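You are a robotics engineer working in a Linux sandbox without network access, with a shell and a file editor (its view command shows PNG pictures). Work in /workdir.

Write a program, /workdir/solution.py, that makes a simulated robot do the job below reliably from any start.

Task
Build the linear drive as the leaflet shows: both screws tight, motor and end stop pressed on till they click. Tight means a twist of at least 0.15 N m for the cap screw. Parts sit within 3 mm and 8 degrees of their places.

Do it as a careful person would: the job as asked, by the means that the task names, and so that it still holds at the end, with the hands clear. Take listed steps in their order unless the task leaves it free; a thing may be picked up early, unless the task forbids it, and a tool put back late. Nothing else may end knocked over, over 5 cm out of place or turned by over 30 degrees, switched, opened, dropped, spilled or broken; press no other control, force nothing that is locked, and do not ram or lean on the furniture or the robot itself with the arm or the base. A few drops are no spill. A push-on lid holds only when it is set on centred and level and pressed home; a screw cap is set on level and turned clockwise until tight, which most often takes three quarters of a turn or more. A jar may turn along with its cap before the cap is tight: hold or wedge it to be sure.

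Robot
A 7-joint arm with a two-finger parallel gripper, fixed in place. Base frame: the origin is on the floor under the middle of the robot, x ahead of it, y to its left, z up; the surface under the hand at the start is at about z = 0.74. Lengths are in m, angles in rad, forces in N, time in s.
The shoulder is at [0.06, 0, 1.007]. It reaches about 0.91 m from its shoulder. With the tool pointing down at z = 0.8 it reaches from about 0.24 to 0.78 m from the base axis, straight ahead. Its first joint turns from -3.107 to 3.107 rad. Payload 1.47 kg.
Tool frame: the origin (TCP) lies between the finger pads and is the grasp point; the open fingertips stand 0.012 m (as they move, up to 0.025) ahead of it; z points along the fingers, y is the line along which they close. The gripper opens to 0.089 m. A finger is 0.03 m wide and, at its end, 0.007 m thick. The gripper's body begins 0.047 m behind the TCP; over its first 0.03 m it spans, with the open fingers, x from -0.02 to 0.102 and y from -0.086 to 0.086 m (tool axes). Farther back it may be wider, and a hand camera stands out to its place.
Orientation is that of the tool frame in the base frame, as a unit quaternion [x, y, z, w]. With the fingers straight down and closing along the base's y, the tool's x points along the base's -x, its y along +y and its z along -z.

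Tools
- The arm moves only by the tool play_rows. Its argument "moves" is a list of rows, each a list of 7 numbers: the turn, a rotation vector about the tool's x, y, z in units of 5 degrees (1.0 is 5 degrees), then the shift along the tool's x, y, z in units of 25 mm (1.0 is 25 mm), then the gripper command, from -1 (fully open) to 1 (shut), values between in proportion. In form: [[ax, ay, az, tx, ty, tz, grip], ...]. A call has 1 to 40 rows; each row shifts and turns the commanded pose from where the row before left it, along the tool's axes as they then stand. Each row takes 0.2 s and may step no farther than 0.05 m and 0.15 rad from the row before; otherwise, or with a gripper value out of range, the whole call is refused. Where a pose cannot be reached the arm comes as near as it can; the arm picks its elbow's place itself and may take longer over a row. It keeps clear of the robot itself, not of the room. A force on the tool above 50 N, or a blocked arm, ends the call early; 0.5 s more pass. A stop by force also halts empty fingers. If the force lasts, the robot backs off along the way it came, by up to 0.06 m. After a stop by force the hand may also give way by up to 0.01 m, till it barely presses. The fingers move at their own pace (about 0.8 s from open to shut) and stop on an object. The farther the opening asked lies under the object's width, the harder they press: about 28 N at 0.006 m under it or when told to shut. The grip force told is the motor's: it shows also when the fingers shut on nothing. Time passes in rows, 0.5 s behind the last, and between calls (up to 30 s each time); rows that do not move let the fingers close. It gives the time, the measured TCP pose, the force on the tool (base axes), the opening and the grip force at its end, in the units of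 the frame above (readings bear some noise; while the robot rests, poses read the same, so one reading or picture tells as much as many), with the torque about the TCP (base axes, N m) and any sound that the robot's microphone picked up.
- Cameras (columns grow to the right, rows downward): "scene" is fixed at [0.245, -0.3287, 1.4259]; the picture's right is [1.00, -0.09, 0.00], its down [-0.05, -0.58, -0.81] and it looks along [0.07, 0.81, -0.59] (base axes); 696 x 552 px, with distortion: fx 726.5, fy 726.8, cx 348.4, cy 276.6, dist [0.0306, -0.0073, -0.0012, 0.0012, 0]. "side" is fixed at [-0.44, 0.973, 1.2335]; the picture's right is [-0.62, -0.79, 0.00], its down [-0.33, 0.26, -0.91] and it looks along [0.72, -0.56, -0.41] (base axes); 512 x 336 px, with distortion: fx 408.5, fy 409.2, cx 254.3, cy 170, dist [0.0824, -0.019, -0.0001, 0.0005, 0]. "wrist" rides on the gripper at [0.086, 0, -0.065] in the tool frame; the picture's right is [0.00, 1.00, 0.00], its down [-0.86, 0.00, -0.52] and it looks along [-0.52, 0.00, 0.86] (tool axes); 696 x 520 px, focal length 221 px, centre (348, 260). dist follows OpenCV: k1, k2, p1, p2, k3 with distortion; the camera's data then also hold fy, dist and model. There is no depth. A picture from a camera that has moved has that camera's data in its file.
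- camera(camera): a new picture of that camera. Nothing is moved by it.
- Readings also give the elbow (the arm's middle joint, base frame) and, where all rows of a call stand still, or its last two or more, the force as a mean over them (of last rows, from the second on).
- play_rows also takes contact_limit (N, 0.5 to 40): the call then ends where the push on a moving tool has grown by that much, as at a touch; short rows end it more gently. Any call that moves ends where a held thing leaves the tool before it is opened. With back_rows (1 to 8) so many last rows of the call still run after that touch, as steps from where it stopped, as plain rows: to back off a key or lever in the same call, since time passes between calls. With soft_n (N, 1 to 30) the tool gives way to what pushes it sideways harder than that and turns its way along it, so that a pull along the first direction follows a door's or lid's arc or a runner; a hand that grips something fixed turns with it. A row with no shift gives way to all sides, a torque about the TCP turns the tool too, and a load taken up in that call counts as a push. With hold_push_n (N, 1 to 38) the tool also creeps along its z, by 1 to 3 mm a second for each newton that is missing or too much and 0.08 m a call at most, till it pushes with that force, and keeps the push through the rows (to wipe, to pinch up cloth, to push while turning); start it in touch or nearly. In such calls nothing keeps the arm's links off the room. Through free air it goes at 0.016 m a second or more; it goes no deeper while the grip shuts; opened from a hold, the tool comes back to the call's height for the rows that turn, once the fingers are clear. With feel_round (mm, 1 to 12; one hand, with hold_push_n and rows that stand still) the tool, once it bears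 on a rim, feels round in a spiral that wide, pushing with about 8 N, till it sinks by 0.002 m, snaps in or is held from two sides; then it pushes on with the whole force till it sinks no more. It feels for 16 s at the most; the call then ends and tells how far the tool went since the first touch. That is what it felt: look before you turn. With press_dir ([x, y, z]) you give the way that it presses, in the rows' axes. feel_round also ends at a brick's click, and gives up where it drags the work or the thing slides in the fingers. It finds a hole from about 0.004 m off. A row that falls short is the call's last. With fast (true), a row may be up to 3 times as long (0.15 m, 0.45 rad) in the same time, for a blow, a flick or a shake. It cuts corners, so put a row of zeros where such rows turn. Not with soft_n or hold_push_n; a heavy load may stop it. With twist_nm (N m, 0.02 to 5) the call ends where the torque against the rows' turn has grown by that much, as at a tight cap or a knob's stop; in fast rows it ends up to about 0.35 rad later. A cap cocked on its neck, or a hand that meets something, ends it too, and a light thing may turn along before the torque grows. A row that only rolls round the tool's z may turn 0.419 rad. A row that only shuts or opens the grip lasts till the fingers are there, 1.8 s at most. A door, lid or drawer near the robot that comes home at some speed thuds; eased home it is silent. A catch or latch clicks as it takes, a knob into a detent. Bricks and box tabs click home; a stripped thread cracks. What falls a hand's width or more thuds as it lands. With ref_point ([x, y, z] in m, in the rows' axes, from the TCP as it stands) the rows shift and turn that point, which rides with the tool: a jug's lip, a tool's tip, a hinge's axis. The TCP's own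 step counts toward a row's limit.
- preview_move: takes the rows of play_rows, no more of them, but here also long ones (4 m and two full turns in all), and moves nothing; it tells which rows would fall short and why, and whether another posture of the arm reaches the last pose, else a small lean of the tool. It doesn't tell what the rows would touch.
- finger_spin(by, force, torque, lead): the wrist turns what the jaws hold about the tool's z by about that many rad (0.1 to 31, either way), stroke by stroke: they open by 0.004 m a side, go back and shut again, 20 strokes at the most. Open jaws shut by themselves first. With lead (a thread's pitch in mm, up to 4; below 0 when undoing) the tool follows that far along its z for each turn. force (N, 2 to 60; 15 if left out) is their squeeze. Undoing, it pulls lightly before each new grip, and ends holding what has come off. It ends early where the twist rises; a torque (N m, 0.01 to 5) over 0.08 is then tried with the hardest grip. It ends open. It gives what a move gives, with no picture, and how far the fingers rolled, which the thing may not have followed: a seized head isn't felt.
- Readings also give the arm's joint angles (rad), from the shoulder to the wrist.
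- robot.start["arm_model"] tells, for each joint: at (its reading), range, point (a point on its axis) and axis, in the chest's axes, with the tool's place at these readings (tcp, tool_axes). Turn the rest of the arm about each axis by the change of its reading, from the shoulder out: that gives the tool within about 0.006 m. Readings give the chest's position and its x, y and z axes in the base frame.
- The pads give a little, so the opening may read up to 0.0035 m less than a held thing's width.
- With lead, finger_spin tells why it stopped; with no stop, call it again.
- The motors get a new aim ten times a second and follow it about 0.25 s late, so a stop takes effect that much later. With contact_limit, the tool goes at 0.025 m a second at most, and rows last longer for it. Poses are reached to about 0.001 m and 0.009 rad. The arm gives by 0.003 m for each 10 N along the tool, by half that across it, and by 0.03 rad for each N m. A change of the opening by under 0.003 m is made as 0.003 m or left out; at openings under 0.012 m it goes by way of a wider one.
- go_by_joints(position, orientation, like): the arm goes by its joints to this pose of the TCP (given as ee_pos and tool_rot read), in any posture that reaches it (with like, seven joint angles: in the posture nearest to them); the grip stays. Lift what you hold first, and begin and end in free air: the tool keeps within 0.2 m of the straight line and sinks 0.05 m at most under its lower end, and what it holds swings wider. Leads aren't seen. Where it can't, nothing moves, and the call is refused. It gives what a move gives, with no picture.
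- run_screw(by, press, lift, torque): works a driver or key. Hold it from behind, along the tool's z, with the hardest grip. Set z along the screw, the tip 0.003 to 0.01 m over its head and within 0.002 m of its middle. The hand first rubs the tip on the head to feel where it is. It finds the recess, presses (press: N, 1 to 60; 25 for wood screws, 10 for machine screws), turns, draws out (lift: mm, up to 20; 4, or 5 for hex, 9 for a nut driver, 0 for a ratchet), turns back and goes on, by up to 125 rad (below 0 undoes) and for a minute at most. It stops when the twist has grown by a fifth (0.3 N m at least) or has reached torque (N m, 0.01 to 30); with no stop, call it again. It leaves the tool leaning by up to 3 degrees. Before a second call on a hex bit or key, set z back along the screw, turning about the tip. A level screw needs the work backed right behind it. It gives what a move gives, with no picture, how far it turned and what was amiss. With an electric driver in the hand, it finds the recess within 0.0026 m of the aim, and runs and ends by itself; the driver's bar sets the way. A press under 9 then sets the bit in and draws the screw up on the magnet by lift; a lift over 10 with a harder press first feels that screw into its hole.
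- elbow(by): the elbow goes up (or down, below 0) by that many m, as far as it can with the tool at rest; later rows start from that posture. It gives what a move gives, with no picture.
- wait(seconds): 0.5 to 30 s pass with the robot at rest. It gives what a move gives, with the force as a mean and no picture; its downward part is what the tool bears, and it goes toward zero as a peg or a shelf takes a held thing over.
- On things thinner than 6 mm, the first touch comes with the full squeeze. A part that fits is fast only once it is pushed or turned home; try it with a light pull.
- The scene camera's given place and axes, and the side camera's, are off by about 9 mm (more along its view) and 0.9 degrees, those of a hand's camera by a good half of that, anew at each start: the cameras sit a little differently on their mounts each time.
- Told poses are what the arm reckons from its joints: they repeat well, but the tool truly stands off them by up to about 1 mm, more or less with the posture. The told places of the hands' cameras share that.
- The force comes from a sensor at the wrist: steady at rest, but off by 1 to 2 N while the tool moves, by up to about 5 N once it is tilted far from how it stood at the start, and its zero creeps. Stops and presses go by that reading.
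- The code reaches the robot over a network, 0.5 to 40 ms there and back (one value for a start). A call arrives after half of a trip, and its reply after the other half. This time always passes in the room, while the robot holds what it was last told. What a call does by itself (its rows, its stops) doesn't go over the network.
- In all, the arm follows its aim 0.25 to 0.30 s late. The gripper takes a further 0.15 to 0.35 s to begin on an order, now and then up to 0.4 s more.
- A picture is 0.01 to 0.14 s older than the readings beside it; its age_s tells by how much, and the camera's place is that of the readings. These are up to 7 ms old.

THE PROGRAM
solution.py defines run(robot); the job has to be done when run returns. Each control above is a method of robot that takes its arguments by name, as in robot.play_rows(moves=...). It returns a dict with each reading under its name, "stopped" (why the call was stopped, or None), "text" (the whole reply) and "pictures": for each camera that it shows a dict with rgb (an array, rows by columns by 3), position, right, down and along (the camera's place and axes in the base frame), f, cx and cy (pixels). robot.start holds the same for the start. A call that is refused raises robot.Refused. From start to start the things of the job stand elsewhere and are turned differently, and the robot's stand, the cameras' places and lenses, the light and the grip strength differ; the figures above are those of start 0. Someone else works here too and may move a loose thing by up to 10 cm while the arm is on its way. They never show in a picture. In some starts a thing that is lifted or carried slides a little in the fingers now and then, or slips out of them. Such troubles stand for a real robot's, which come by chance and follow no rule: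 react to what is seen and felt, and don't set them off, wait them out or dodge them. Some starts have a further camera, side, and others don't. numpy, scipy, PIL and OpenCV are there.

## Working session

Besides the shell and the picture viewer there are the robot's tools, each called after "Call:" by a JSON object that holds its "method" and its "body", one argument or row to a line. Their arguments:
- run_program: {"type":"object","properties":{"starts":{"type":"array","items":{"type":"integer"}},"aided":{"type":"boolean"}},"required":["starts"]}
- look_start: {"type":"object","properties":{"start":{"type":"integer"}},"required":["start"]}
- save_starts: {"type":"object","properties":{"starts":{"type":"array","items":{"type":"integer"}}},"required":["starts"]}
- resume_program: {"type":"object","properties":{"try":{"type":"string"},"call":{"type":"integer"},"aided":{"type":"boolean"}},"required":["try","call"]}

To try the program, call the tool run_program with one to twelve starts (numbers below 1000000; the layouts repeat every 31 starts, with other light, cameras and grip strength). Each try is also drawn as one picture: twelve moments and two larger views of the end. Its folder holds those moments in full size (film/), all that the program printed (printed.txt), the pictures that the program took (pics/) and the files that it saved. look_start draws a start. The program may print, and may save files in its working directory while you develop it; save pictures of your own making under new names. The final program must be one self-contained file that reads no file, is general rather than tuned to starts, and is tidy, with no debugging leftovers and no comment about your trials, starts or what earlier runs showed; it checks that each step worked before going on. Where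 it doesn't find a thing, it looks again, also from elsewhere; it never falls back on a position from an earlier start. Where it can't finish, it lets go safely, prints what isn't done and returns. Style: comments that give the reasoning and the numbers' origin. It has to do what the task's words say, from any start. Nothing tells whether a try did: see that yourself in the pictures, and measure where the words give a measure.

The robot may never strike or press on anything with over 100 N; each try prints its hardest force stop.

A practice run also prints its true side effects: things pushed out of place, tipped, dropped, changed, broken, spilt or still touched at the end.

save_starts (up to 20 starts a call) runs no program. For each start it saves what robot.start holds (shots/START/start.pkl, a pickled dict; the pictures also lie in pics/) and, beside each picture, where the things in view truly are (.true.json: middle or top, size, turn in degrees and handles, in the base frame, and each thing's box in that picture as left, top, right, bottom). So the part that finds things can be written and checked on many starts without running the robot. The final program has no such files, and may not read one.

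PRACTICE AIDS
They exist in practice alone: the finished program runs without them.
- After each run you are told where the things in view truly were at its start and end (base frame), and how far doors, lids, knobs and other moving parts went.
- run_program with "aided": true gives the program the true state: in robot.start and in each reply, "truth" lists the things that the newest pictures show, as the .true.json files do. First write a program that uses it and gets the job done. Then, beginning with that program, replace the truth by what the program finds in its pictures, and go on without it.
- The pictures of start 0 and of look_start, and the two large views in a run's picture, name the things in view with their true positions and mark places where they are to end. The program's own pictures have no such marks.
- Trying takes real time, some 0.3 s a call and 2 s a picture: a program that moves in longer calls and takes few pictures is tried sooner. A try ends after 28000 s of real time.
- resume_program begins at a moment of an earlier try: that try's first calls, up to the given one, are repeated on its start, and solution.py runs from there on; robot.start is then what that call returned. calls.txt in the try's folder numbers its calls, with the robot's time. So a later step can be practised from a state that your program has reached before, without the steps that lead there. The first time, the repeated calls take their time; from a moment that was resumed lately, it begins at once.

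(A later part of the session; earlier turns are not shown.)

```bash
        worth = np.minimum(room, 0.07) - 0.3 * abs(reach - 0.5) - 0.03 * norm(spots - thing.middle, axis=1)
        chosen = []
        for i in np.argsort(-worth):
            if room[i] > 0.012 and on_bench[i] and all(norm(spots[i] - other) > 0.05 for other in chosen):
                chosen.append(spots[i])
        return chosen[:10]

    def shift(self, thing, grip, goals, rise):
        """Set a thing down where, and turned so that, it can be taken the way its goal asks for."""
        opening = grip.width + SLACK
        put = self.rate(goals[:, None] @ grip.tools, opening, rise, [thing])[0].min(0) + grip.dislike
        if not np.isfinite(put).any():
            raise Trouble(f"the hand has no room at the {thing.name}'s place")
        for spot in self.free_spots(thing):
            places = upright(spot, YAWS * DEG)
            then = (self.rate(places[:, None] @ grip.tools[np.isfinite(put)], opening, 0.05, [thing])[0]
                    + put[np.isfinite(put)]).min(1)
            places = places[then < then.min() + 0.3]
            for other in SHIFTING_GRIPS.get(thing.name, ()) if len(places) else ():
                if plan := self.plan(thing, other, places, 0.03):
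                    way, goal, take_joints, put_joints = plan
                    self.pick(thing, other, other.tools[way], take_joints)
                    return self.set_down(places[goal], put_joints)
        raise Trouble(f"the {thing.name} can't be reached")

    def set_down(self, place, joints):
        hover = shifted(place @ inv(self.hold), UP * 0.03)
        self.travel(hover, joints)
        self.notice_moves(self.shoot())
        self.expect(self.arm.line(hover))
        self.arm.rise(-0.032, 2 * MM, contact_limit=3)
        self.let_go().pose = place
        self.arm.rise(0.05)

    def axis_at(self, height):
        """How far the leaning spindle is off its place at that height."""
        spindle = self.the("spindle").pose
        return spindle[:3, 2] * [1, 1, 0] * (height - spindle[2, 3])

    def insert(self, seat, entry, short=0.0, threaded=False):
        """Lower the held part by feel to short mm over its seat; where it meets its mate, entry mm up, go slowly.

        If it catches on an edge it is lifted off and tried again a little to the side.
        """
        arm, goal = self.arm, self.housing.pose @ seat
        height = apply(arm.pose @ self.hold, (0, 0, 0))[2] - goal[2, 3]

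        def tool(height, nudge):
            lean = self.axis_at(goal[2, 3] + height) if threaded and height > (entry + 4) * MM else 0
            return shifted(goal, UP * height + nudge + lean) @ inv(self.hold)

        for nudge in NUDGES:
            self.expect(arm.home_in(tool(height, nudge), self.hold[:3, 3], contact_limit=12))
            slow = (entry + 4) * MM
            if height < slow + 2 * MM or not (arm.line(tool(slow, nudge), 5 * MM, contact_limit=4)
                                              or arm.home_in(tool(slow, nudge), self.hold[:3, 3], contact_limit=6)):
                arm.rise(tool((short - 1.5) * MM, nudge)[2, 3] - arm.pose[2, 3], 2 * MM, contact_limit=5)
            height = arm.pose[2, 3] - tool(0, nudge)[2, 3]
            if height < (short + 1.5) * MM:
                return
            self.expect(arm.rise(3 * MM))
            self.check_hold(self.shoot())
            height += 3 * MM
        raise Trouble(f"the {self.held.name} won't go home")

    def install(self, name, places, entry, grip=None, short=0.0, threaded=False, finish=None):
        """Fetch a part and build it in at one of these places; what goes wrong is put right and tried again."""
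        grip, arm = GRIPS[grip or name], self.arm
        top = (SPINDLE_TOP + 8 if threaded else HOUSING_TOP + 12) * MM
        rise = max(top - places[0, 2, 3], (entry + 12) * MM)
        for _ in range(8):
            goals = shifted(self.housing.pose @ places, UP * short * MM)
            loose = [t for t in self.things if t.name == name and t not in self.built]
            plans = [(thing, self.plan(thing, grip, goals, rise)) for thing in loose]
            thing, plan = next((pair for pair in plans if pair[1]), plans[0])
            try:
                if not plan:
                    self.shift(thing, grip, goals, rise)
                    continue
                way, goal, take_joints, put_joints = plan
                self.pick(thing, grip, grip.tools[way], take_joints, 0.055 if name == "spindle" else 0.03)
                hover = shifted(self.housing.pose @ places[goal] @ inv(self.hold), UP * rise)
                self.travel(hover, put_joints)
                if norm((hover - arm.pose)[:3, 3]) > 3 * MM:
                    self.expect(arm.line(hover))
                shot = self.shoot()
                self.check_hold(shot)
                self.align([shot])
                self.insert(places[goal], entry, short, threaded)
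                if finish:
                    finish()
                self.let_go()
                shots = [self.shoot()]
                arm.rise(rise + 0.01, 5 * MM, contact_limit=8)
                shots.append(self.shoot())
                thing.pose, thing.fixed = self.housing.pose @ places[goal], True
                self.built.append(thing)
                self.inspect(thing, shots)
                return thing
            except Trouble as trouble:
                self.recover(thing, trouble)
        raise Trouble(f"the {name} is not in")

    def inspect(self, thing, shots):
        self.align(shots)
        seen = Thing(thing.name, thing.pose)
        share, count = fit(seen, shots, self.others(thing), 3 * MM, free=(1, 1, 1, 0, 0, thing.shape.period > 0))
        return share, seen

    def recover(self, thing, trouble):
        if self.held:
            raise trouble
        if isinstance(trouble, Lost):
            self.look_again(thing)

    def click_home(self, force):
        """Press the held part on till its catch is heard."""
        arm = self.arm
        arm.heard = ""
        for push in (force, force + 6):
            if "snap" not in arm.heard:
                arm.play([np.zeros(6)] * 15, hold_push_n=push)
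        arm.play([np.zeros(6)] * 10, hold_push_n=1)
        if "snap" not in arm.heard:
            raise Trouble(f"the {self.held.name} has not clicked")

    # -- the steps of the leaflet

    def gears(self):
        gear = self.install("gear", seats(SPINDLE_AXIS, 0, 22), 3)
        self.measure_gear(gear, 2)
        # A gap of the pinion must meet the gear's nearest tooth; the gear has twice as many.
        local = inv(self.housing.pose) @ gear.pose
        tooth = wrap(yaw_of(local), np.pi / 14) + local[1, 3] / 0.035
        self.install("pinion", seats(PINION_AXIS, 0, 22, (np.arange(14) + 0.5) * 360 / 14 - 2 * tooth / DEG), 12)

    def measure_gear(self, gear, count):
        shots = self.views(gear.middle, 0.17, count, (20, 5))
        self.align(shots)
        settle(gear, shots, self.others(gear), 3 * MM)
        return shots

    def spindle(self):
        gear = self.the("gear")
        shots = self.measure_gear(gear, 2)
        hub = Thing("gear hub", gear.pose)
        settle(hub, shots, self.others(gear), MM, spin=True)
        flats = yaw_of(inv(self.housing.pose) @ hub.pose) / DEG
        self.install("spindle", seats(SPINDLE_AXIS, 0, 12, flats + np.arange(0, 360, 60)), 34)
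        self.measure_spindle()

    def measure_spindle(self):
        """Till the upper bearing is in, the spindle leans by a degree or so about its foot."""
        spindle = self.the("spindle")
        shots = self.views(apply(spindle.pose, (0, 0, 0.15)), 0.2, 2, (5, 20))
        self.align(shots)
        seen = Thing("spindle", spindle.pose)
        fit(seen, shots, self.others(spindle), 4 * MM, free=(1, 1, 0, 1, 1, 0))
        spindle.pose = pose(spindle.pose[:3, 3], np.cross(UP, unit(apply(seen.pose, (0, 0, 0.18)) - spindle.pose[:3, 3])))

    def cover(self):
        self.guide = self.install("cover", seats(0, 0, 46.7, [0]), 8, threaded=True)

    def screws(self):
        screws = [self.install("screw", seats(*hole, 46), 6) for hole in SCREW_HOLES]
        key = self.the("key")
        grip = GRIPS["key"]
        way, _, take_joints, _ = self.plan(key, grip, key.pose[None], 0.05)
        self.pick(key, grip, grip.tools[way], take_joints, 0.055)
        home = key.pose
        for screw in screws:
            self.tighten(screw)
        hover = shifted(home @ inv(self.hold), UP * 0.055)
        self.travel(hover, take_joints)
        self.expect(self.arm.line(hover))
        self.check_hold(self.shoot())
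        self.insert(inv(self.housing.pose) @ home, 40)
        self.let_go()
        self.arm.rise(0.05)
        self.measure_spindle()

    def tighten(self, screw):
        """The key's handle swings round with the wrist, so the wrist starts from the middle of its range."""
        arm = self.arm
        head = apply(screw.pose, (0, 0, 0.021))
        tools = tool_pose(head - UP * -self.hold[2, 3], arm.bearing(head) + np.array([0.0, 0.5, -0.5]))
        cost, joints = self.rate(shifted(tools, UP * 6 * MM), arm.width, 0.03)
        tool = tools[np.argmin(cost)]
        self.travel(shifted(tool, UP * 0.03), joints[np.argmin(cost)])
        self.expect(arm.line(shifted(tool, UP * 0.03)))
        self.check_hold(self.shoot())
        for _ in range(9):
            tip = self.hold[:3, 3]
            self.expect(arm.home_in(shifted(tool, head + UP * 5 * MM - apply(tool, tip)), tip, contact_limit=8))
            stopped = arm.note(self.robot.run_screw(by=60, press=10, lift=5, torque=0.3)) or ""
            # The thread's pitch is 1.25 mm, and the head is down after 7 mm.
            head[2] = max(head[2] - (arm.reply.get("turned") or 0) / (2 * np.pi) * 1.25 * MM, screw.pose[2, 3] + 0.014)
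            arm.rise(head[2] + 8 * MM - apply(arm.pose, tip)[2], 3 * MM)
            if "twist" in stopped:
                screw.pose = shifted(screw.pose, -UP * 7 * MM)
                return
        raise Trouble("a screw is not tight")

    def half_nuts(self):
        self.install("half nut", seats(SPINDLE_AXIS, 4, 78, [90]), 2, "far half nut", threaded=True)
        self.install("half nut", seats(SPINDLE_AXIS, -2, 78, [-90]), 2, "near half nut", threaded=True)
        arm, nuts = self.arm, [t for t in self.built if t.name == "half nut"]
        tools = self.housing.pose @ seats(SPINDLE_AXIS, 0, 78, [0])[0] @ Grip(30, 2, OVER_SPINDLE, (0, 180)).tools
        arm.grip(0.052)
        cost, joints = self.rate(tools, 0.052, 0.12, nuts)
        tool = tools[np.argmin(cost)]
        self.travel(shifted(tool, UP * 0.12), joints[np.argmin(cost)])
        self.expect(arm.home_in(shifted(tool, UP * 0.12)))
        self.expect(arm.line(tool, 5 * MM, contact_limit=4))
        for opening in (0.038, 0.032, 0.024):
            arm.grip(opening)
        self.shoot()
        arm.grip(0.04)
        arm.rise(0.12, 5 * MM, contact_limit=8)
        for nut, yaw in zip(nuts, (90, -90)):
            nut.pose = self.housing.pose @ seats(SPINDLE_AXIS, 0, 78, [yaw])[0]

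    def steps(self):
        return [
            ("finding the parts", self.survey),
            ("the black bearing", lambda: self.install("black bearing", seats(SPINDLE_AXIS, 0, 11), 5)),
            ("the gears", self.gears),
            ("the spindle", self.spindle),
            ("the cover", self.cover),
            ("the screws", self.screws),
            ("the orange bearing", lambda: self.install("orange bearing", seats(SPINDLE_AXIS, 0, 56), 17, short=6,
                                                        threaded=True)),
            ("the ring", lambda: self.install("ring", seats(SPINDLE_AXIS, 0, 68), 5, threaded=True)),
            ("the half nuts", self.half_nuts),
            ("the carriage", lambda: self.install("carriage", seats(SPINDLE_AXIS, 0, 78, (0, 180)), 26, threaded=True)),
            ("the motor", lambda: self.install("motor", seats(PINION_AXIS, 0, 37), 15, short=1,
                                               finish=lambda: self.click_home(25))),
            ("the end stop", lambda: self.install("end stop", seats(SPINDLE_AXIS, 0, 179), 13, short=10, threaded=True,
                                                  finish=lambda: self.click_home(20))),
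        ]


def run(robot):
    job = Job(robot)
    steps = job.steps()
    for number, (_, step) in enumerate(steps):
        try:
            step()
        except Trouble as trouble:
            print(f"Stopped: {trouble}. Not done:", ", ".join(name for name, _ in steps[number:]))
            return
    print("The linear drive is built.")
E
python - <<'E'
s=open('/workdir/src/a_base.py').read()
s=s.replace("import functools\n","import contextlib\nimport functools\nimport itertools\n")
s=s.replace('''may mend."""
''','''may mend."""


class Lost(Trouble):
    """A thing is not where it was believed to be."""
''')
open('/workdir/src/a_base.py','w').write(s)
s=open('/workdir/src/d_vision.py').read()
s=s.replace('''def looks_like(paint):''','''SURE = 1.15                         # a score of find that chance matches don't reach


def looks_like(paint):''')
open('/workdir/src/d_vision.py','w').write(s)
E
cat > t7.py <<'E'
# offline feasibility of the plans on the true layouts
from vz import *
import sys,time
class Fake:
    def __init__(s,n): s.start=st.start(n)
def world(n):
    j=Job(Fake(n));TT=true_things(st.truth(n));H=true_H(TT);j.floor=TABLE
    j.housing=j.add(Thing('housing',H),True);j.add(Thing('nest',H),True)
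    for nm,p in (('spindle stand',(.16,.06,0)),('spindle',(.16,.06,.005)),('key stand',(.255,-.035,0)),('key',(.255,-.035,.004))): j.add(Thing(nm,H@pose(p)),True)
    j.add(Thing('leaflet',H@pose((-.1,.2,0))),True)
    for t in TT:
        if t.name in LOOSE and not any(o.name==t.name and norm(o.middle-t.middle)<.005 for o in j.things): j.add(t)
    return j
SEQ=[("black bearing",seats(-20,0,11),5,None,0,False),("gear",seats(-20,0,22),3,None,0,False),("pinion",seats(32.5,0,22,np.arange(14)*360/14),12,None,0,False),("spindle",seats(-20,0,12,np.arange(0,360,60)),34,None,0,False),
("cover",seats(0,0,46.7,[0]),8,None,0,True),("screw",seats(57.3,36.9,46),6,None,0,False),("screw",seats(-57.3,-36.9,46),6,None,0,False),("orange bearing",seats(-20,0,56),17,None,6,True),("ring",seats(-20,0,68),5,None,0,True),
("half nut",seats(-20,4,78,[90]),2,"far half nut",0,True),("half nut",seats(-20,-2,78,[-90]),2,"near half nut",0,True),("carriage",seats(-20,0,78,(0,180)),26,None,0,True),("motor",seats(32.5,0,37),15,None,1,False),("end stop",seats(-20,0,179),13,None,10,True)]
if __name__=='__main__':
  for n in eval(sys.argv[1]):
    j=world(n);out=[];t0=time.time()
    key=j.the('key');out.append('key:%s'%('ok' if j.plan(key,GRIPS['key'],key.pose[None],.055) else 'NO'))
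    for name,places,entry,g,short,thr in SEQ:
        grip=GRIPS[g or name];rise=max((200 if thr else 67)*MM-places[0,2,3],(entry+12)*MM)
        goals=shifted(j.housing.pose@places,UP*short*MM);loose=[t for t in j.things if t.name==name and t not in j.built]
        if not loose: t=j.add(Thing(name,goals[0]));j.built.append(t);out.append(name[:4]+':-');continue
        plans=[(t,j.plan(t,grip,goals,rise)) for t in loose];t,p=next((x for x in plans if x[1]),plans[0])
        put=j.rate(goals[:,None]@grip.tools,grip.width+SLACK,rise,[t])[0].min()
        if p: r=''
        else: r='S' if any(np.isfinite(j.rate(t.pose@o.tools,o.width+SLACK,.05,[t])[0]).any() for o in SHIFTING_GRIPS.get(name,())) else 'NOPICK'
        out.append('%s:%s%.1f'%(name[:4],r,put));t.pose=j.housing.pose@places[0];j.built.append(t)
    print(n,*out,'%.0fs'%(time.time()-t0),flush=True)
E
python build.py && (python t7.py "[0,2]" > a.txt 2>&1 & python t7.py "[3,6]" > b.txt 2>&1; wait); cat a.txt b.txt
```

```text
0 key:ok blac:0.9 gear:0.4 pini:Sinf spin:0.0 cove:Sinf scre:0.0 scre:0.1 oran:0.1 ring:0.0 half:0.2 half:0.1 carr:0.0 moto:0.0 end :0.0 14s
2 key:ok blac:0.9 gear:0.4 pini:Sinf spin:0.0 cove:Sinf scre:0.0 scre:0.1 oran:0.1 ring:0.0 half:0.2 half:0.1 carr:0.0 moto:0.0 end :0.0 13s
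3 key:ok blac:0.9 gear:0.4 pini:Sinf spin:0.0 cove:Sinf scre:0.0 scre:0.1 oran:0.1 ring:0.0 half:S0.3 half:0.2 carr:0.0 moto:0.0 end :0.0 14s
6 key:ok blac:0.9 gear:0.4 pini:Sinf spin:0.0 cove:Sinf scre:0.0 scre:0.1 oran:0.1 ring:0.0 half:Sinf half:1.4 carr:0.0 moto:0.0 end :0.0 14s
```

```bash
cd /workdir && wc -l src/*.py && cat src/a_base.py src/b_arm.py
```

```text
   72 src/a_base.py
  115 src/b_arm.py
  212 src/c_shapes.py
  333 src/d_vision.py
  238 src/e_bench.py
  420 src/f_job.py
 1390 total
import contextlib
import functools
import itertools

import cv2
import numpy as np
from scipy.optimize import least_squares
from scipy.spatial.transform import Rotation

MM = 1e-3
DEG = np.pi / 180
TABLE = 0.74                        # height of the bench top, from the task
UP = np.array([0.0, 0.0, 1.0])
inv, norm = np.linalg.inv, np.linalg.norm


class Trouble(Exception):
    """A step went wrong in a way that a fresh look and another try may mend."""


class Lost(Trouble):
    """A thing is not where it was believed to be."""


# ---------------------------------------------------------------- poses (4 x 4 matrices, also in stacks)

def wrap(angle, period=2 * np.pi):
    return (angle + period / 2) % period - period / 2


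def heading(angle):
    return np.stack([np.cos(angle), np.sin(angle), np.zeros_like(angle, dtype=float)], -1)


def pose(place=(0, 0, 0), turn=(0, 0, 0)):
    """The pose with this origin and this rotation vector."""
    place, turn = np.broadcast_arrays(np.asarray(place, float), np.asarray(turn, float))
    out = np.zeros(place.shape[:-1] + (4, 4))
    out[..., :3, :3] = Rotation.from_rotvec(turn.reshape(-1, 3).copy()).as_matrix().reshape(out[..., :3, :3].shape)
    out[..., :3, 3] = place
    out[..., 3, 3] = 1
    return out


def upright(place, yaw=0.0):
    return pose(place, np.multiply.outer(yaw, UP))


def tool_pose(place, yaw, lean=0.0):
    """Fingers down with the camera side toward yaw; a lean over 0 lifts the camera side."""
    return upright(place, yaw) @ np.diag([1.0, -1, -1, 1]) @ pose(turn=np.multiply.outer(lean, [0, 1, 0]))


def shifted(frame, by):
    return pose(by) @ frame


def apply(frame, points):
    return np.asarray(points, float) @ np.swapaxes(frame[..., :3, :3], -1, -2) + (
        frame[..., None, :3, 3] if frame.ndim > 2 else frame[:3, 3])


def yaw_of(frame):
    return np.arctan2(frame[..., 1, 0], frame[..., 0, 0])


def turn_of(matrix):
    return Rotation.from_matrix(matrix[..., :3, :3]).as_rotvec()


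def unit(vectors):
    return vectors / (norm(vectors, axis=-1, keepdims=True) + 1e-12)


# ---------------------------------------------------------------- the arm

OPEN = 0.0887                       # widest opening, as the gripper reads it


def fingertip(opening):
    """How far the tips stand ahead of the TCP: the fingers swing on 55 mm links (12 mm open, 25 mm at most)."""
    return np.sqrt(0.055 ** 2 - (opening / 2 - 0.0089) ** 2) - 0.030


class Arm:
    """The arm's readings, its kinematics, and moves to poses in the base frame."""

    def __init__(self, robot):
        self.robot = robot
        model = robot.start["arm_model"]
        chest = np.array(robot.start["chest position"])
        self.zero, self.limits = np.array(model["at"]), np.array(model["range"])
        self.pivots = np.array(model["point"]) + chest
        self.axes = np.array(model["axis"]) / norm(model["axis"], axis=1)[:, None]
        self.home = pose(chest + model["tcp"], turn_of(np.array(model["tool_axes"]).T))
        self.opening = OPEN
        self.heard = ""
        self.note(robot.start)

    def note(self, reply):
        self.reply = reply
        self.pose = pose(reply["ee_pos"], Rotation.from_quat(reply["tool_rot"]).as_rotvec())
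        self.joints = np.array(reply["joint angles"])
        self.force = np.array(reply.get("mean force", reply["ft_force"]))
        self.width = reply["gripper_width"]
        self.heard += str(reply.get("heard") or "") + " "
        return reply["stopped"]

    def bearing(self, place):
        """The direction from the shoulder to a place."""
        away = place - self.pivots[0]
        return np.arctan2(away[..., 1], away[..., 0])

    def chain(self, joints):
        """Tool poses, joint places and joint axes for a stack of joint angles."""
        frame = np.tile(np.eye(4), (len(joints), 1, 1))
        pivots, axes = [], []
        for pivot, axis, angle in zip(self.pivots, self.axes, (joints - self.zero).T):
            pivots.append(frame[:, :3, :3] @ pivot + frame[:, :3, 3])
            axes.append(frame[:, :3, :3] @ axis)
            frame = frame @ pose(pivot, np.outer(angle, axis)) @ pose(-pivot)
        return frame @ self.home, np.stack(pivots, 1), np.stack(axes, 1)

    def solve(self, targets, seed=None):
        """Joint angles for a stack of tool poses, and what each posture costs (infinite: out of reach).

        The spare joint keeps the elbow on top, and swings it only to keep the wrist's joints off their stops.
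        """
        count = len(targets)
        if seed is None:                            # the wrist may be straight or rolled either way
            rolls = np.repeat([0.0, -1.5, 1.5], count)
            targets = np.tile(targets, (3, 1, 1))
            joints = np.tile([0, 0.3, 0, 1.7, 0, 0.8, 0], (3 * count, 1))
            joints[:, 0], joints[:, 4] = self.bearing(targets[:, :3, 3]), rolls
            joints[:, 6] = wrap(joints[:, 0] - yaw_of(targets) - rolls)
        else:
            joints = np.broadcast_to(seed, (count, 7)).copy()
        for _ in range(18):
            tool, pivots, axes = self.chain(joints)
            miss = np.c_[targets[:, :3, 3] - tool[:, :3, 3], turn_of(targets @ inv(tool)) * 0.3]
            jacobian = np.concatenate([np.cross(axes, tool[:, None, :3, 3] - pivots), axes * 0.3], 2)
            over = joints - np.clip(joints, self.limits[:, 0] + 0.5, self.limits[:, 1] - 0.5)
            pull = 9 * over + joints * [0, 0, 1, 0, 0.03, 0, 0]
            stiff = 9 * (over != 0) + np.array([0.3, 0.3, 1, 0.3, 0.3, 0.3, 0.3])
            gram = jacobian @ np.swapaxes(jacobian, 1, 2) + 1e-5 * stiff[..., None] * np.eye(7)
            step = np.linalg.solve(gram, jacobian @ miss[..., None] - 1e-5 * pull[..., None])[..., 0]
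            joints += step * np.minimum(1, 0.5 / abs(step).max(1, keepdims=True, initial=1e-9))
        # The arm is stretched straight at 0.4 rad of joint 4; nearer than 0.3 rad to that it follows badly.
        good = (norm(miss, axis=1) < MM) & (abs(over).max(1) < 0.35) & (joints[:, 3] > 0.7) & (abs(joints[:, 2]) < 1)
        cost = np.where(good, (pull * joints).sum(1) / 3 + np.maximum(1.1 - joints[:, 3], 0), np.inf)
        best = np.argmin(cost.reshape(-1, count), 0) * count + np.arange(count)
        return joints[best], cost[best]

    def play(self, rows, **options):
        grip = float(np.clip(1 - 2 * self.opening / OPEN, -1, 1))
        return self.note(self.robot.play_rows(moves=[[*map(float, row), grip] for row in rows], **options))

    def line(self, target, step=0.03, **options):
        """Go straight to a pose in steps of that length and come to rest; tells why it stopped short, if it did."""
        change = inv(self.pose) @ target
        shift, turn = change[:3, 3], turn_of(change)
        count = int(np.clip(np.ceil(max(norm(shift) / step, norm(turn) / 0.1)), 1, 39))
        rows = [np.r_[turn / count / (5 * DEG), pose(turn=-turn * i / count)[:3, :3] @ shift / count / 0.025]
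                for i in range(count)]
        return self.play(rows + [np.zeros(6)], **options)

    def rise(self, by, step=0.03, **options):
        return self.line(shifted(self.pose, UP * by), step, **options)

    def home_in(self, target, point=(0, 0, 0), **options):
        """Go to a pose, and mend what is left at that point of the tool's frame: aims come in steps of 0.7 mm."""
        for _ in range(4):
            if norm((apply(target, point) - apply(self.pose, point)) * [1, 1, 0.5]) < 0.35 * MM:
                break
            if stopped := self.line(target, **options):
                return stopped

    def jump(self, joints):
        """Go by the joints, which also puts the elbow where solve wants it."""
        target = self.chain(joints[None])[0][0]
        quaternion = Rotation.from_matrix(target[:3, :3]).as_quat()
        return self.note(self.robot.go_by_joints(position=target[:3, 3].tolist(), orientation=quaternion.tolist(),
                                                 like=joints.tolist()))

    def grip(self, opening):
        self.opening = min(max(opening, 0.0), OPEN)
        return self.play([np.zeros(6)] * 2)
```

```bash
cd /workdir && cat src/c_shapes.py
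```

```text
# ---------------------------------------------------------------- shapes, in mm, measured on the parts

class Solid:
    """A prism between two heights; flat is the signed distance to its outline. With no paint it is a hole."""

    def __init__(self, flat, low, high, paint, x=0, y=0, z=0, turn=(0, 0, 0)):
        self.flat, self.low, self.high, self.paint = flat, low, high, paint
        self.frame = pose((x, y, z), turn)
        rays, reach = heading(np.linspace(0, 2 * np.pi, 1441))[:, :2], np.zeros(1441)
        for step in 256 * 0.5 ** np.arange(17):
            reach += step * (flat(*(rays.T * (reach + step))) < 0)
        self.outline = rays * reach[:, None]
        self.arc = np.r_[0, np.cumsum(norm(np.diff(self.outline, axis=0), axis=1))]

    def distance(self, points):
        x, y, z = ((points - self.frame[:3, 3]) @ self.frame[:3, :3]).T
        side, end = self.flat(x, y), np.maximum(self.low - z, z - self.high)
        return np.hypot(np.maximum(side, 0), np.maximum(end, 0)) + np.minimum(np.maximum(side, end), 0)

    def hull(self):
        corners = self.outline[np.argmax(self.outline @ heading(np.arange(16) * np.pi / 8)[:, :2].T, 0)]
        return apply(self.frame, np.c_[np.tile(corners, (2, 1)), np.repeat([self.low, self.high], 16)])

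    def ring(self, height, gap):
        """Points round the outline at one height, about gap apart, and the outline's direction there."""
        count = max(int(self.arc[-1] / gap), 12)
        along = (np.arange(count) + 0.5) / count * self.arc[-1]
        ahead, behind = (apply(self.frame, np.c_[np.interp(s, self.arc, self.outline[:, 0]),
                                                 np.interp(s, self.arc, self.outline[:, 1]), np.full(count, height)])
                         for s in (along + 0.05, along - 0.05))
        return (ahead + behind) / 2, unit(ahead - behind)


def rod(radius, *rest, **place):
    return Solid(lambda x, y: np.hypot(x, y) - radius, *rest, **place)


def slab(half_x, half_y, *rest, corner=0.0, **place):
    def flat(x, y):
        x, y = abs(x) - half_x + corner, abs(y) - half_y + corner
        return np.hypot(np.maximum(x, 0), np.maximum(y, 0)) + np.minimum(np.maximum(x, y), 0) - corner
    return Solid(flat, *rest, **place)


def hexagon(half_width, *rest):
    return Solid(lambda x, y: np.hypot(x, y) * np.cos(wrap(np.arctan2(y, x), np.pi / 3)) - half_width, *rest)


def toothed(teeth, *rest):
    """A gear of module 2.5 with a tooth on its x axis: the tips stand a module above the pitch circle."""
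    def flat(x, y):
        off = abs(wrap(np.arctan2(y, x) * teeth)) / np.pi
        return np.hypot(x, y) - 1.25 * teeth - np.clip((0.4 - off) * 10, -3.1, 2.3)
    return Solid(flat, *rest)


class Shape:
    """Solids added and cut in their order. It looks the same when turned by period about its z (0: by any angle)."""

    def __init__(self, *solids, period=0.0):
        self.solids, self.period = solids, period
        self.hulls = [solid.hull() * MM for solid in solids if solid.paint]
        self.low, self.high = np.vstack(self.hulls).min(0), np.vstack(self.hulls).max(0)
        self.middle, self.size = (self.low + self.high) / 2, (self.high - self.low).max()
        self.gap = np.sqrt(self.size / MM) / 3                  # some hundred edge points, whatever the size

    def distance(self, points):
        total = np.full(len(points), np.inf)
        for solid in self.solids:
            here = solid.distance(points / MM) * MM
            total = np.minimum(total, here) if solid.paint else np.maximum(total, -here)
        return total

    def paint(self, points):
        """The paint at each point; none outside."""
        names = np.full(len(points), "", object)
        for solid in self.solids:
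            names[solid.distance(points / MM) < 0] = solid.paint or ""
        return names

    def rims(self):
        """Points on the edges and the edges' directions: of four spots round such a point, one lies in the part,
        or two of different paint."""
        found = []
        for solid in self.solids:
            for height in (solid.low, solid.high):
                points, along = solid.ring(height, self.gap)
                axis = solid.frame[:3, 2]
                spots = np.sort([self.paint((points + i * axis + j * np.cross(along, axis)) * MM)
                                 for i in (-0.2, 0.2) for j in (-0.2, 0.2)], 0)
                keep = (spots[1] == "") & (spots[2] != spots[3])
                found.append((points[keep] * MM, along[keep]))
        return tuple(map(np.vstack, zip(*found)))

    def edges(self, eye):
        """The rims, and the lines where a wall turns away from an eye at this place."""
        found = [self.rims]
        for solid in self.solids:
            if solid.paint and solid.high - solid.low > 3 * self.gap:
                foot, along = solid.ring(solid.low, 0.3)
                axis = solid.frame[:3, 2]
                facing = (np.cross(along, axis) * (eye / MM - foot)).sum(1) > 0
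                rise = np.arange(self.gap, solid.high - solid.low - self.gap / 2, self.gap)
                points = (foot[facing != np.roll(facing, 1), None] + rise[:, None] * axis).reshape(-1, 3) * MM
                points = points[abs(self.distance(points)) < 0.05 * MM]
                found.append((points, np.tile(axis, (len(points), 1))))
        return tuple(map(np.vstack, zip(*found)))

    @functools.cache
    def skin(self, gap, out=0.0):
        """Points about gap apart on the surface, or that far out from it."""
        spans = [np.arange(a - out - gap / 3, b + out + gap, gap) for a, b in zip(self.low, self.high)]
        points = np.stack(np.meshgrid(*spans), -1).reshape(-1, 3)
        points = points[abs(self.distance(points) - out) < 0.6 * gap]
        for _ in range(3):
            here = self.distance(points)
            slope = np.stack([self.distance(points + 1e-5 * axis) - here for axis in np.eye(3)], 1)
            points = points - unit(slope) * (here - out)[:, None]
        return points[abs(self.distance(points) - out) < 0.1 * MM]


def bearing(radius, height, seal_out, seal_in, bore, seal):
    return Shape(rod(radius, 0, height, "steel"), rod(seal_out, 0, height, seal), rod(seal_in, 0, height, "steel"),
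                 rod(bore, 0, height, None))


ALONG_X, ALONG_Y = (0, np.pi / 2, 0), (np.pi / 2, 0, 0)
SPINDLE_AXIS, PINION_AXIS = -20.0, 32.5             # on the housing's x; the gears' pitch radii add up to 52.5
SCREW_HOLES, DOWELS = [(57.3, 36.9), (-57.3, -36.9)], [(-57.3, 36.9), (57.3, -36.9)]
NEST = slab(97.5, 61.5, 0, 5, "dark"), slab(77.6, 58, 5, 17.5, "dark"), slab(69, 49, 5, 17.5, None)
HOUSING = (slab(68, 48, 5, 46.5, "light", corner=8), rod(41.1, 16, 46.5, None, SPINDLE_AXIS),
           rod(28.05, 16, 46.5, None, 32.7), *[rod(4.1, 25, 46.5, None, *at) for at in SCREW_HOLES],
           rod(18, 11, 16, None, SPINDLE_AXIS), rod(9, 16, 22, "light", PINION_AXIS),
           rod(4, 22, 32, "steel", PINION_AXIS), *[rod(3, 46.5, 54.8, "steel", *at) for at in DOWELS])
SHAPES = {
    "nest": Shape(*NEST, period=np.pi),
    "housing": Shape(*HOUSING, period=2 * np.pi),
    "housing in its nest": Shape(*NEST, *HOUSING, period=2 * np.pi),
    "leaflet": Shape(slab(210, 1, 0, 306, "light", turn=(-np.pi / 6, 0, 0)), period=2 * np.pi),
    "robot": Shape(rod(85, 0, 350, "light")),
    "spindle stand": Shape(slab(62.8, 27.8, 0, 5, "dark", 35), rod(17, 5, 47, "dark"), rod(16.5, 5, 23, "dark", 70),
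                           rod(11, 5, 47, None), rod(5, 5, 23, None, 70), period=2 * np.pi),
    "key stand": Shape(slab(55.8, 46.8, 0, 4, "blue", 0, -24.8), slab(17.4, 17.4, 4, 43.7, "blue", corner=4),
                       slab(53, 18, 4, 20, "blue", 0, -51, corner=4), rod(5, 4, 43.7, None),
                       *[rod(4.5, 4, 20, None, x, -51) for x in (-17.5, 17.5)], period=2 * np.pi),
    "black bearing": bearing(17.5, 11, 14.65, 10.4, 7.5, "dark"),
    "orange bearing": bearing(21, 12, 18, 13.2, 10, "orange"),
    "gear": Shape(toothed(28, 0, 12, "light"), rod(16.9, 12, 23, "light"), period=np.pi / 14),
    "gear hub": Shape(rod(16.9, 0, 23, "light"), hexagon(8.8, 0, 23, None), period=np.pi / 3),
    "pinion": Shape(toothed(14, 0, 12, "brass"), rod(9.8, 12, 24, "brass"), rod(4.1, 0, 24, None), period=np.pi / 7),
    "spindle": Shape(rod(8, 0, 166.5, "steel"), rod(10, 33, 61, "steel"), rod(6, 166.5, 178.7, "steel"),
                     rod(4.7, 178.7, 180, "steel")),
    "cover": Shape(slab(68, 48, 0, 5, "blue", corner=8), rod(25.7, 5, 15.3, "blue", SPINDLE_AXIS),
                   rod(22.3, 5, 11.4, "blue", PINION_AXIS), rod(21.3, 9, 15.3, None, SPINDLE_AXIS),
                   rod(13, 0, 9, None, SPINDLE_AXIS), rod(19.2, 5, 11.4, None, PINION_AXIS),
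                   rod(4.8, 0, 5, None, PINION_AXIS), *[rod(4.2, 0, 5, None, *at) for at in SCREW_HOLES],
                   *[rod(3.1, 0, 5, None, *at) for at in DOWELS], period=2 * np.pi),
    "screw": Shape(rod(4, 0, 13, "dark"), rod(6.5, 13, 21, "dark"), rod(3.3, 17, 21, None)),
    "key": Shape(slab(9.2, 9, -36.3, 36.3, "orange", z=98, turn=ALONG_X, corner=5), rod(3.4, 0, 90, "dark"),
                 period=np.pi),
    "ring": Shape(rod(23, 0, 10, "red"), rod(10.5, 0, 10, None)),
    "half nut": Shape(rod(14.9, 0, 24, "brass"), rod(13.3, 24, 26, "brass"), rod(8.8, 0, 26, None),
                      slab(8, 16, 0, 26, None, -8), period=2 * np.pi),
    "carriage": Shape(rod(20, 0, 33.3, "green"), rod(15.4, 0, 26, None), rod(8.8, 26, 33.3, None),
                      *[rod(4, *span, "steel", z=17, turn=ALONG_Y) for span in ((-27.5, -20), (20, 27.5))],
                      period=np.pi),
    "motor": Shape(rod(18.6, 15.5, 71, "dark"), rod(16.6, 71, 73, "dark"), rod(4, 0, 15.5, "steel"),
                   rod(6, 73, 76, "steel")),
    "end stop": Shape(rod(13, 0, 18, "yellow"), rod(6, 0, 13, None)),
}


@functools.cache
def hand_shape(opening):
    """The hand in the tool's frame at an opening in whole mm: body, camera, and each finger with its links."""
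    half, tip = opening / 2, fingertip(opening * MM) / MM
    link = np.array([half + 12, tip - 42]), np.array([np.interp(opening, [0, 40, 89], [43, 58, 74]), -60])
    solids = [slab(24.5, 51, -90, -47, "light", 3.5, corner=12), slab(37.5, 51, -160, -85, "light", corner=30),
              slab(12, 16, -125, -88, "dark", -45),
              slab(12, 13, -24, 0, "dark", 85.5, 0, -77.7, turn=(0, -0.55, 0)),
              slab(8, 10, -56, 0, "dark", 80, 0, -95, turn=(0, 0.94, 0))]
    for side in (-1, 1):
        (y, z), (dy, dz) = link[0], link[1] - link[0]
        solids += [slab(15.5, 3.5, tip - 9, tip, "dark", 0, side * (half + 3.5)),
                   slab(15.5, 6.5, tip - 42, tip - 9, "dark", 0, side * (half + 6.5)),
                   slab(9, 11, -4, np.hypot(dy, dz) + 8, "dark", 0, side * y, z,
                        turn=(-side * np.arctan2(dy, dz), 0, 0))]
    return Shape(*solids)


class Thing:
    def __init__(self, name, where, shape=None):
        self.name, self.pose, self.shape = name, where, shape or SHAPES[name]
        self.fixed = False                          # a fixture, or a part that is built in

    @property
    def middle(self):
        return apply(self.pose, self.shape.middle)


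def distance(things, points, limit):
    """From each point to the nearest of the things, up to a limit; below 0 inside one."""
    total = np.full(len(points), limit)
    for thing in things:
        local = apply(inv(thing.pose), points)
        near = ((local > thing.shape.low - limit) & (local < thing.shape.high + limit)).all(1)
        if near.any():
            total[near] = np.minimum(total[near], thing.shape.distance(local[near]))
    return total
```

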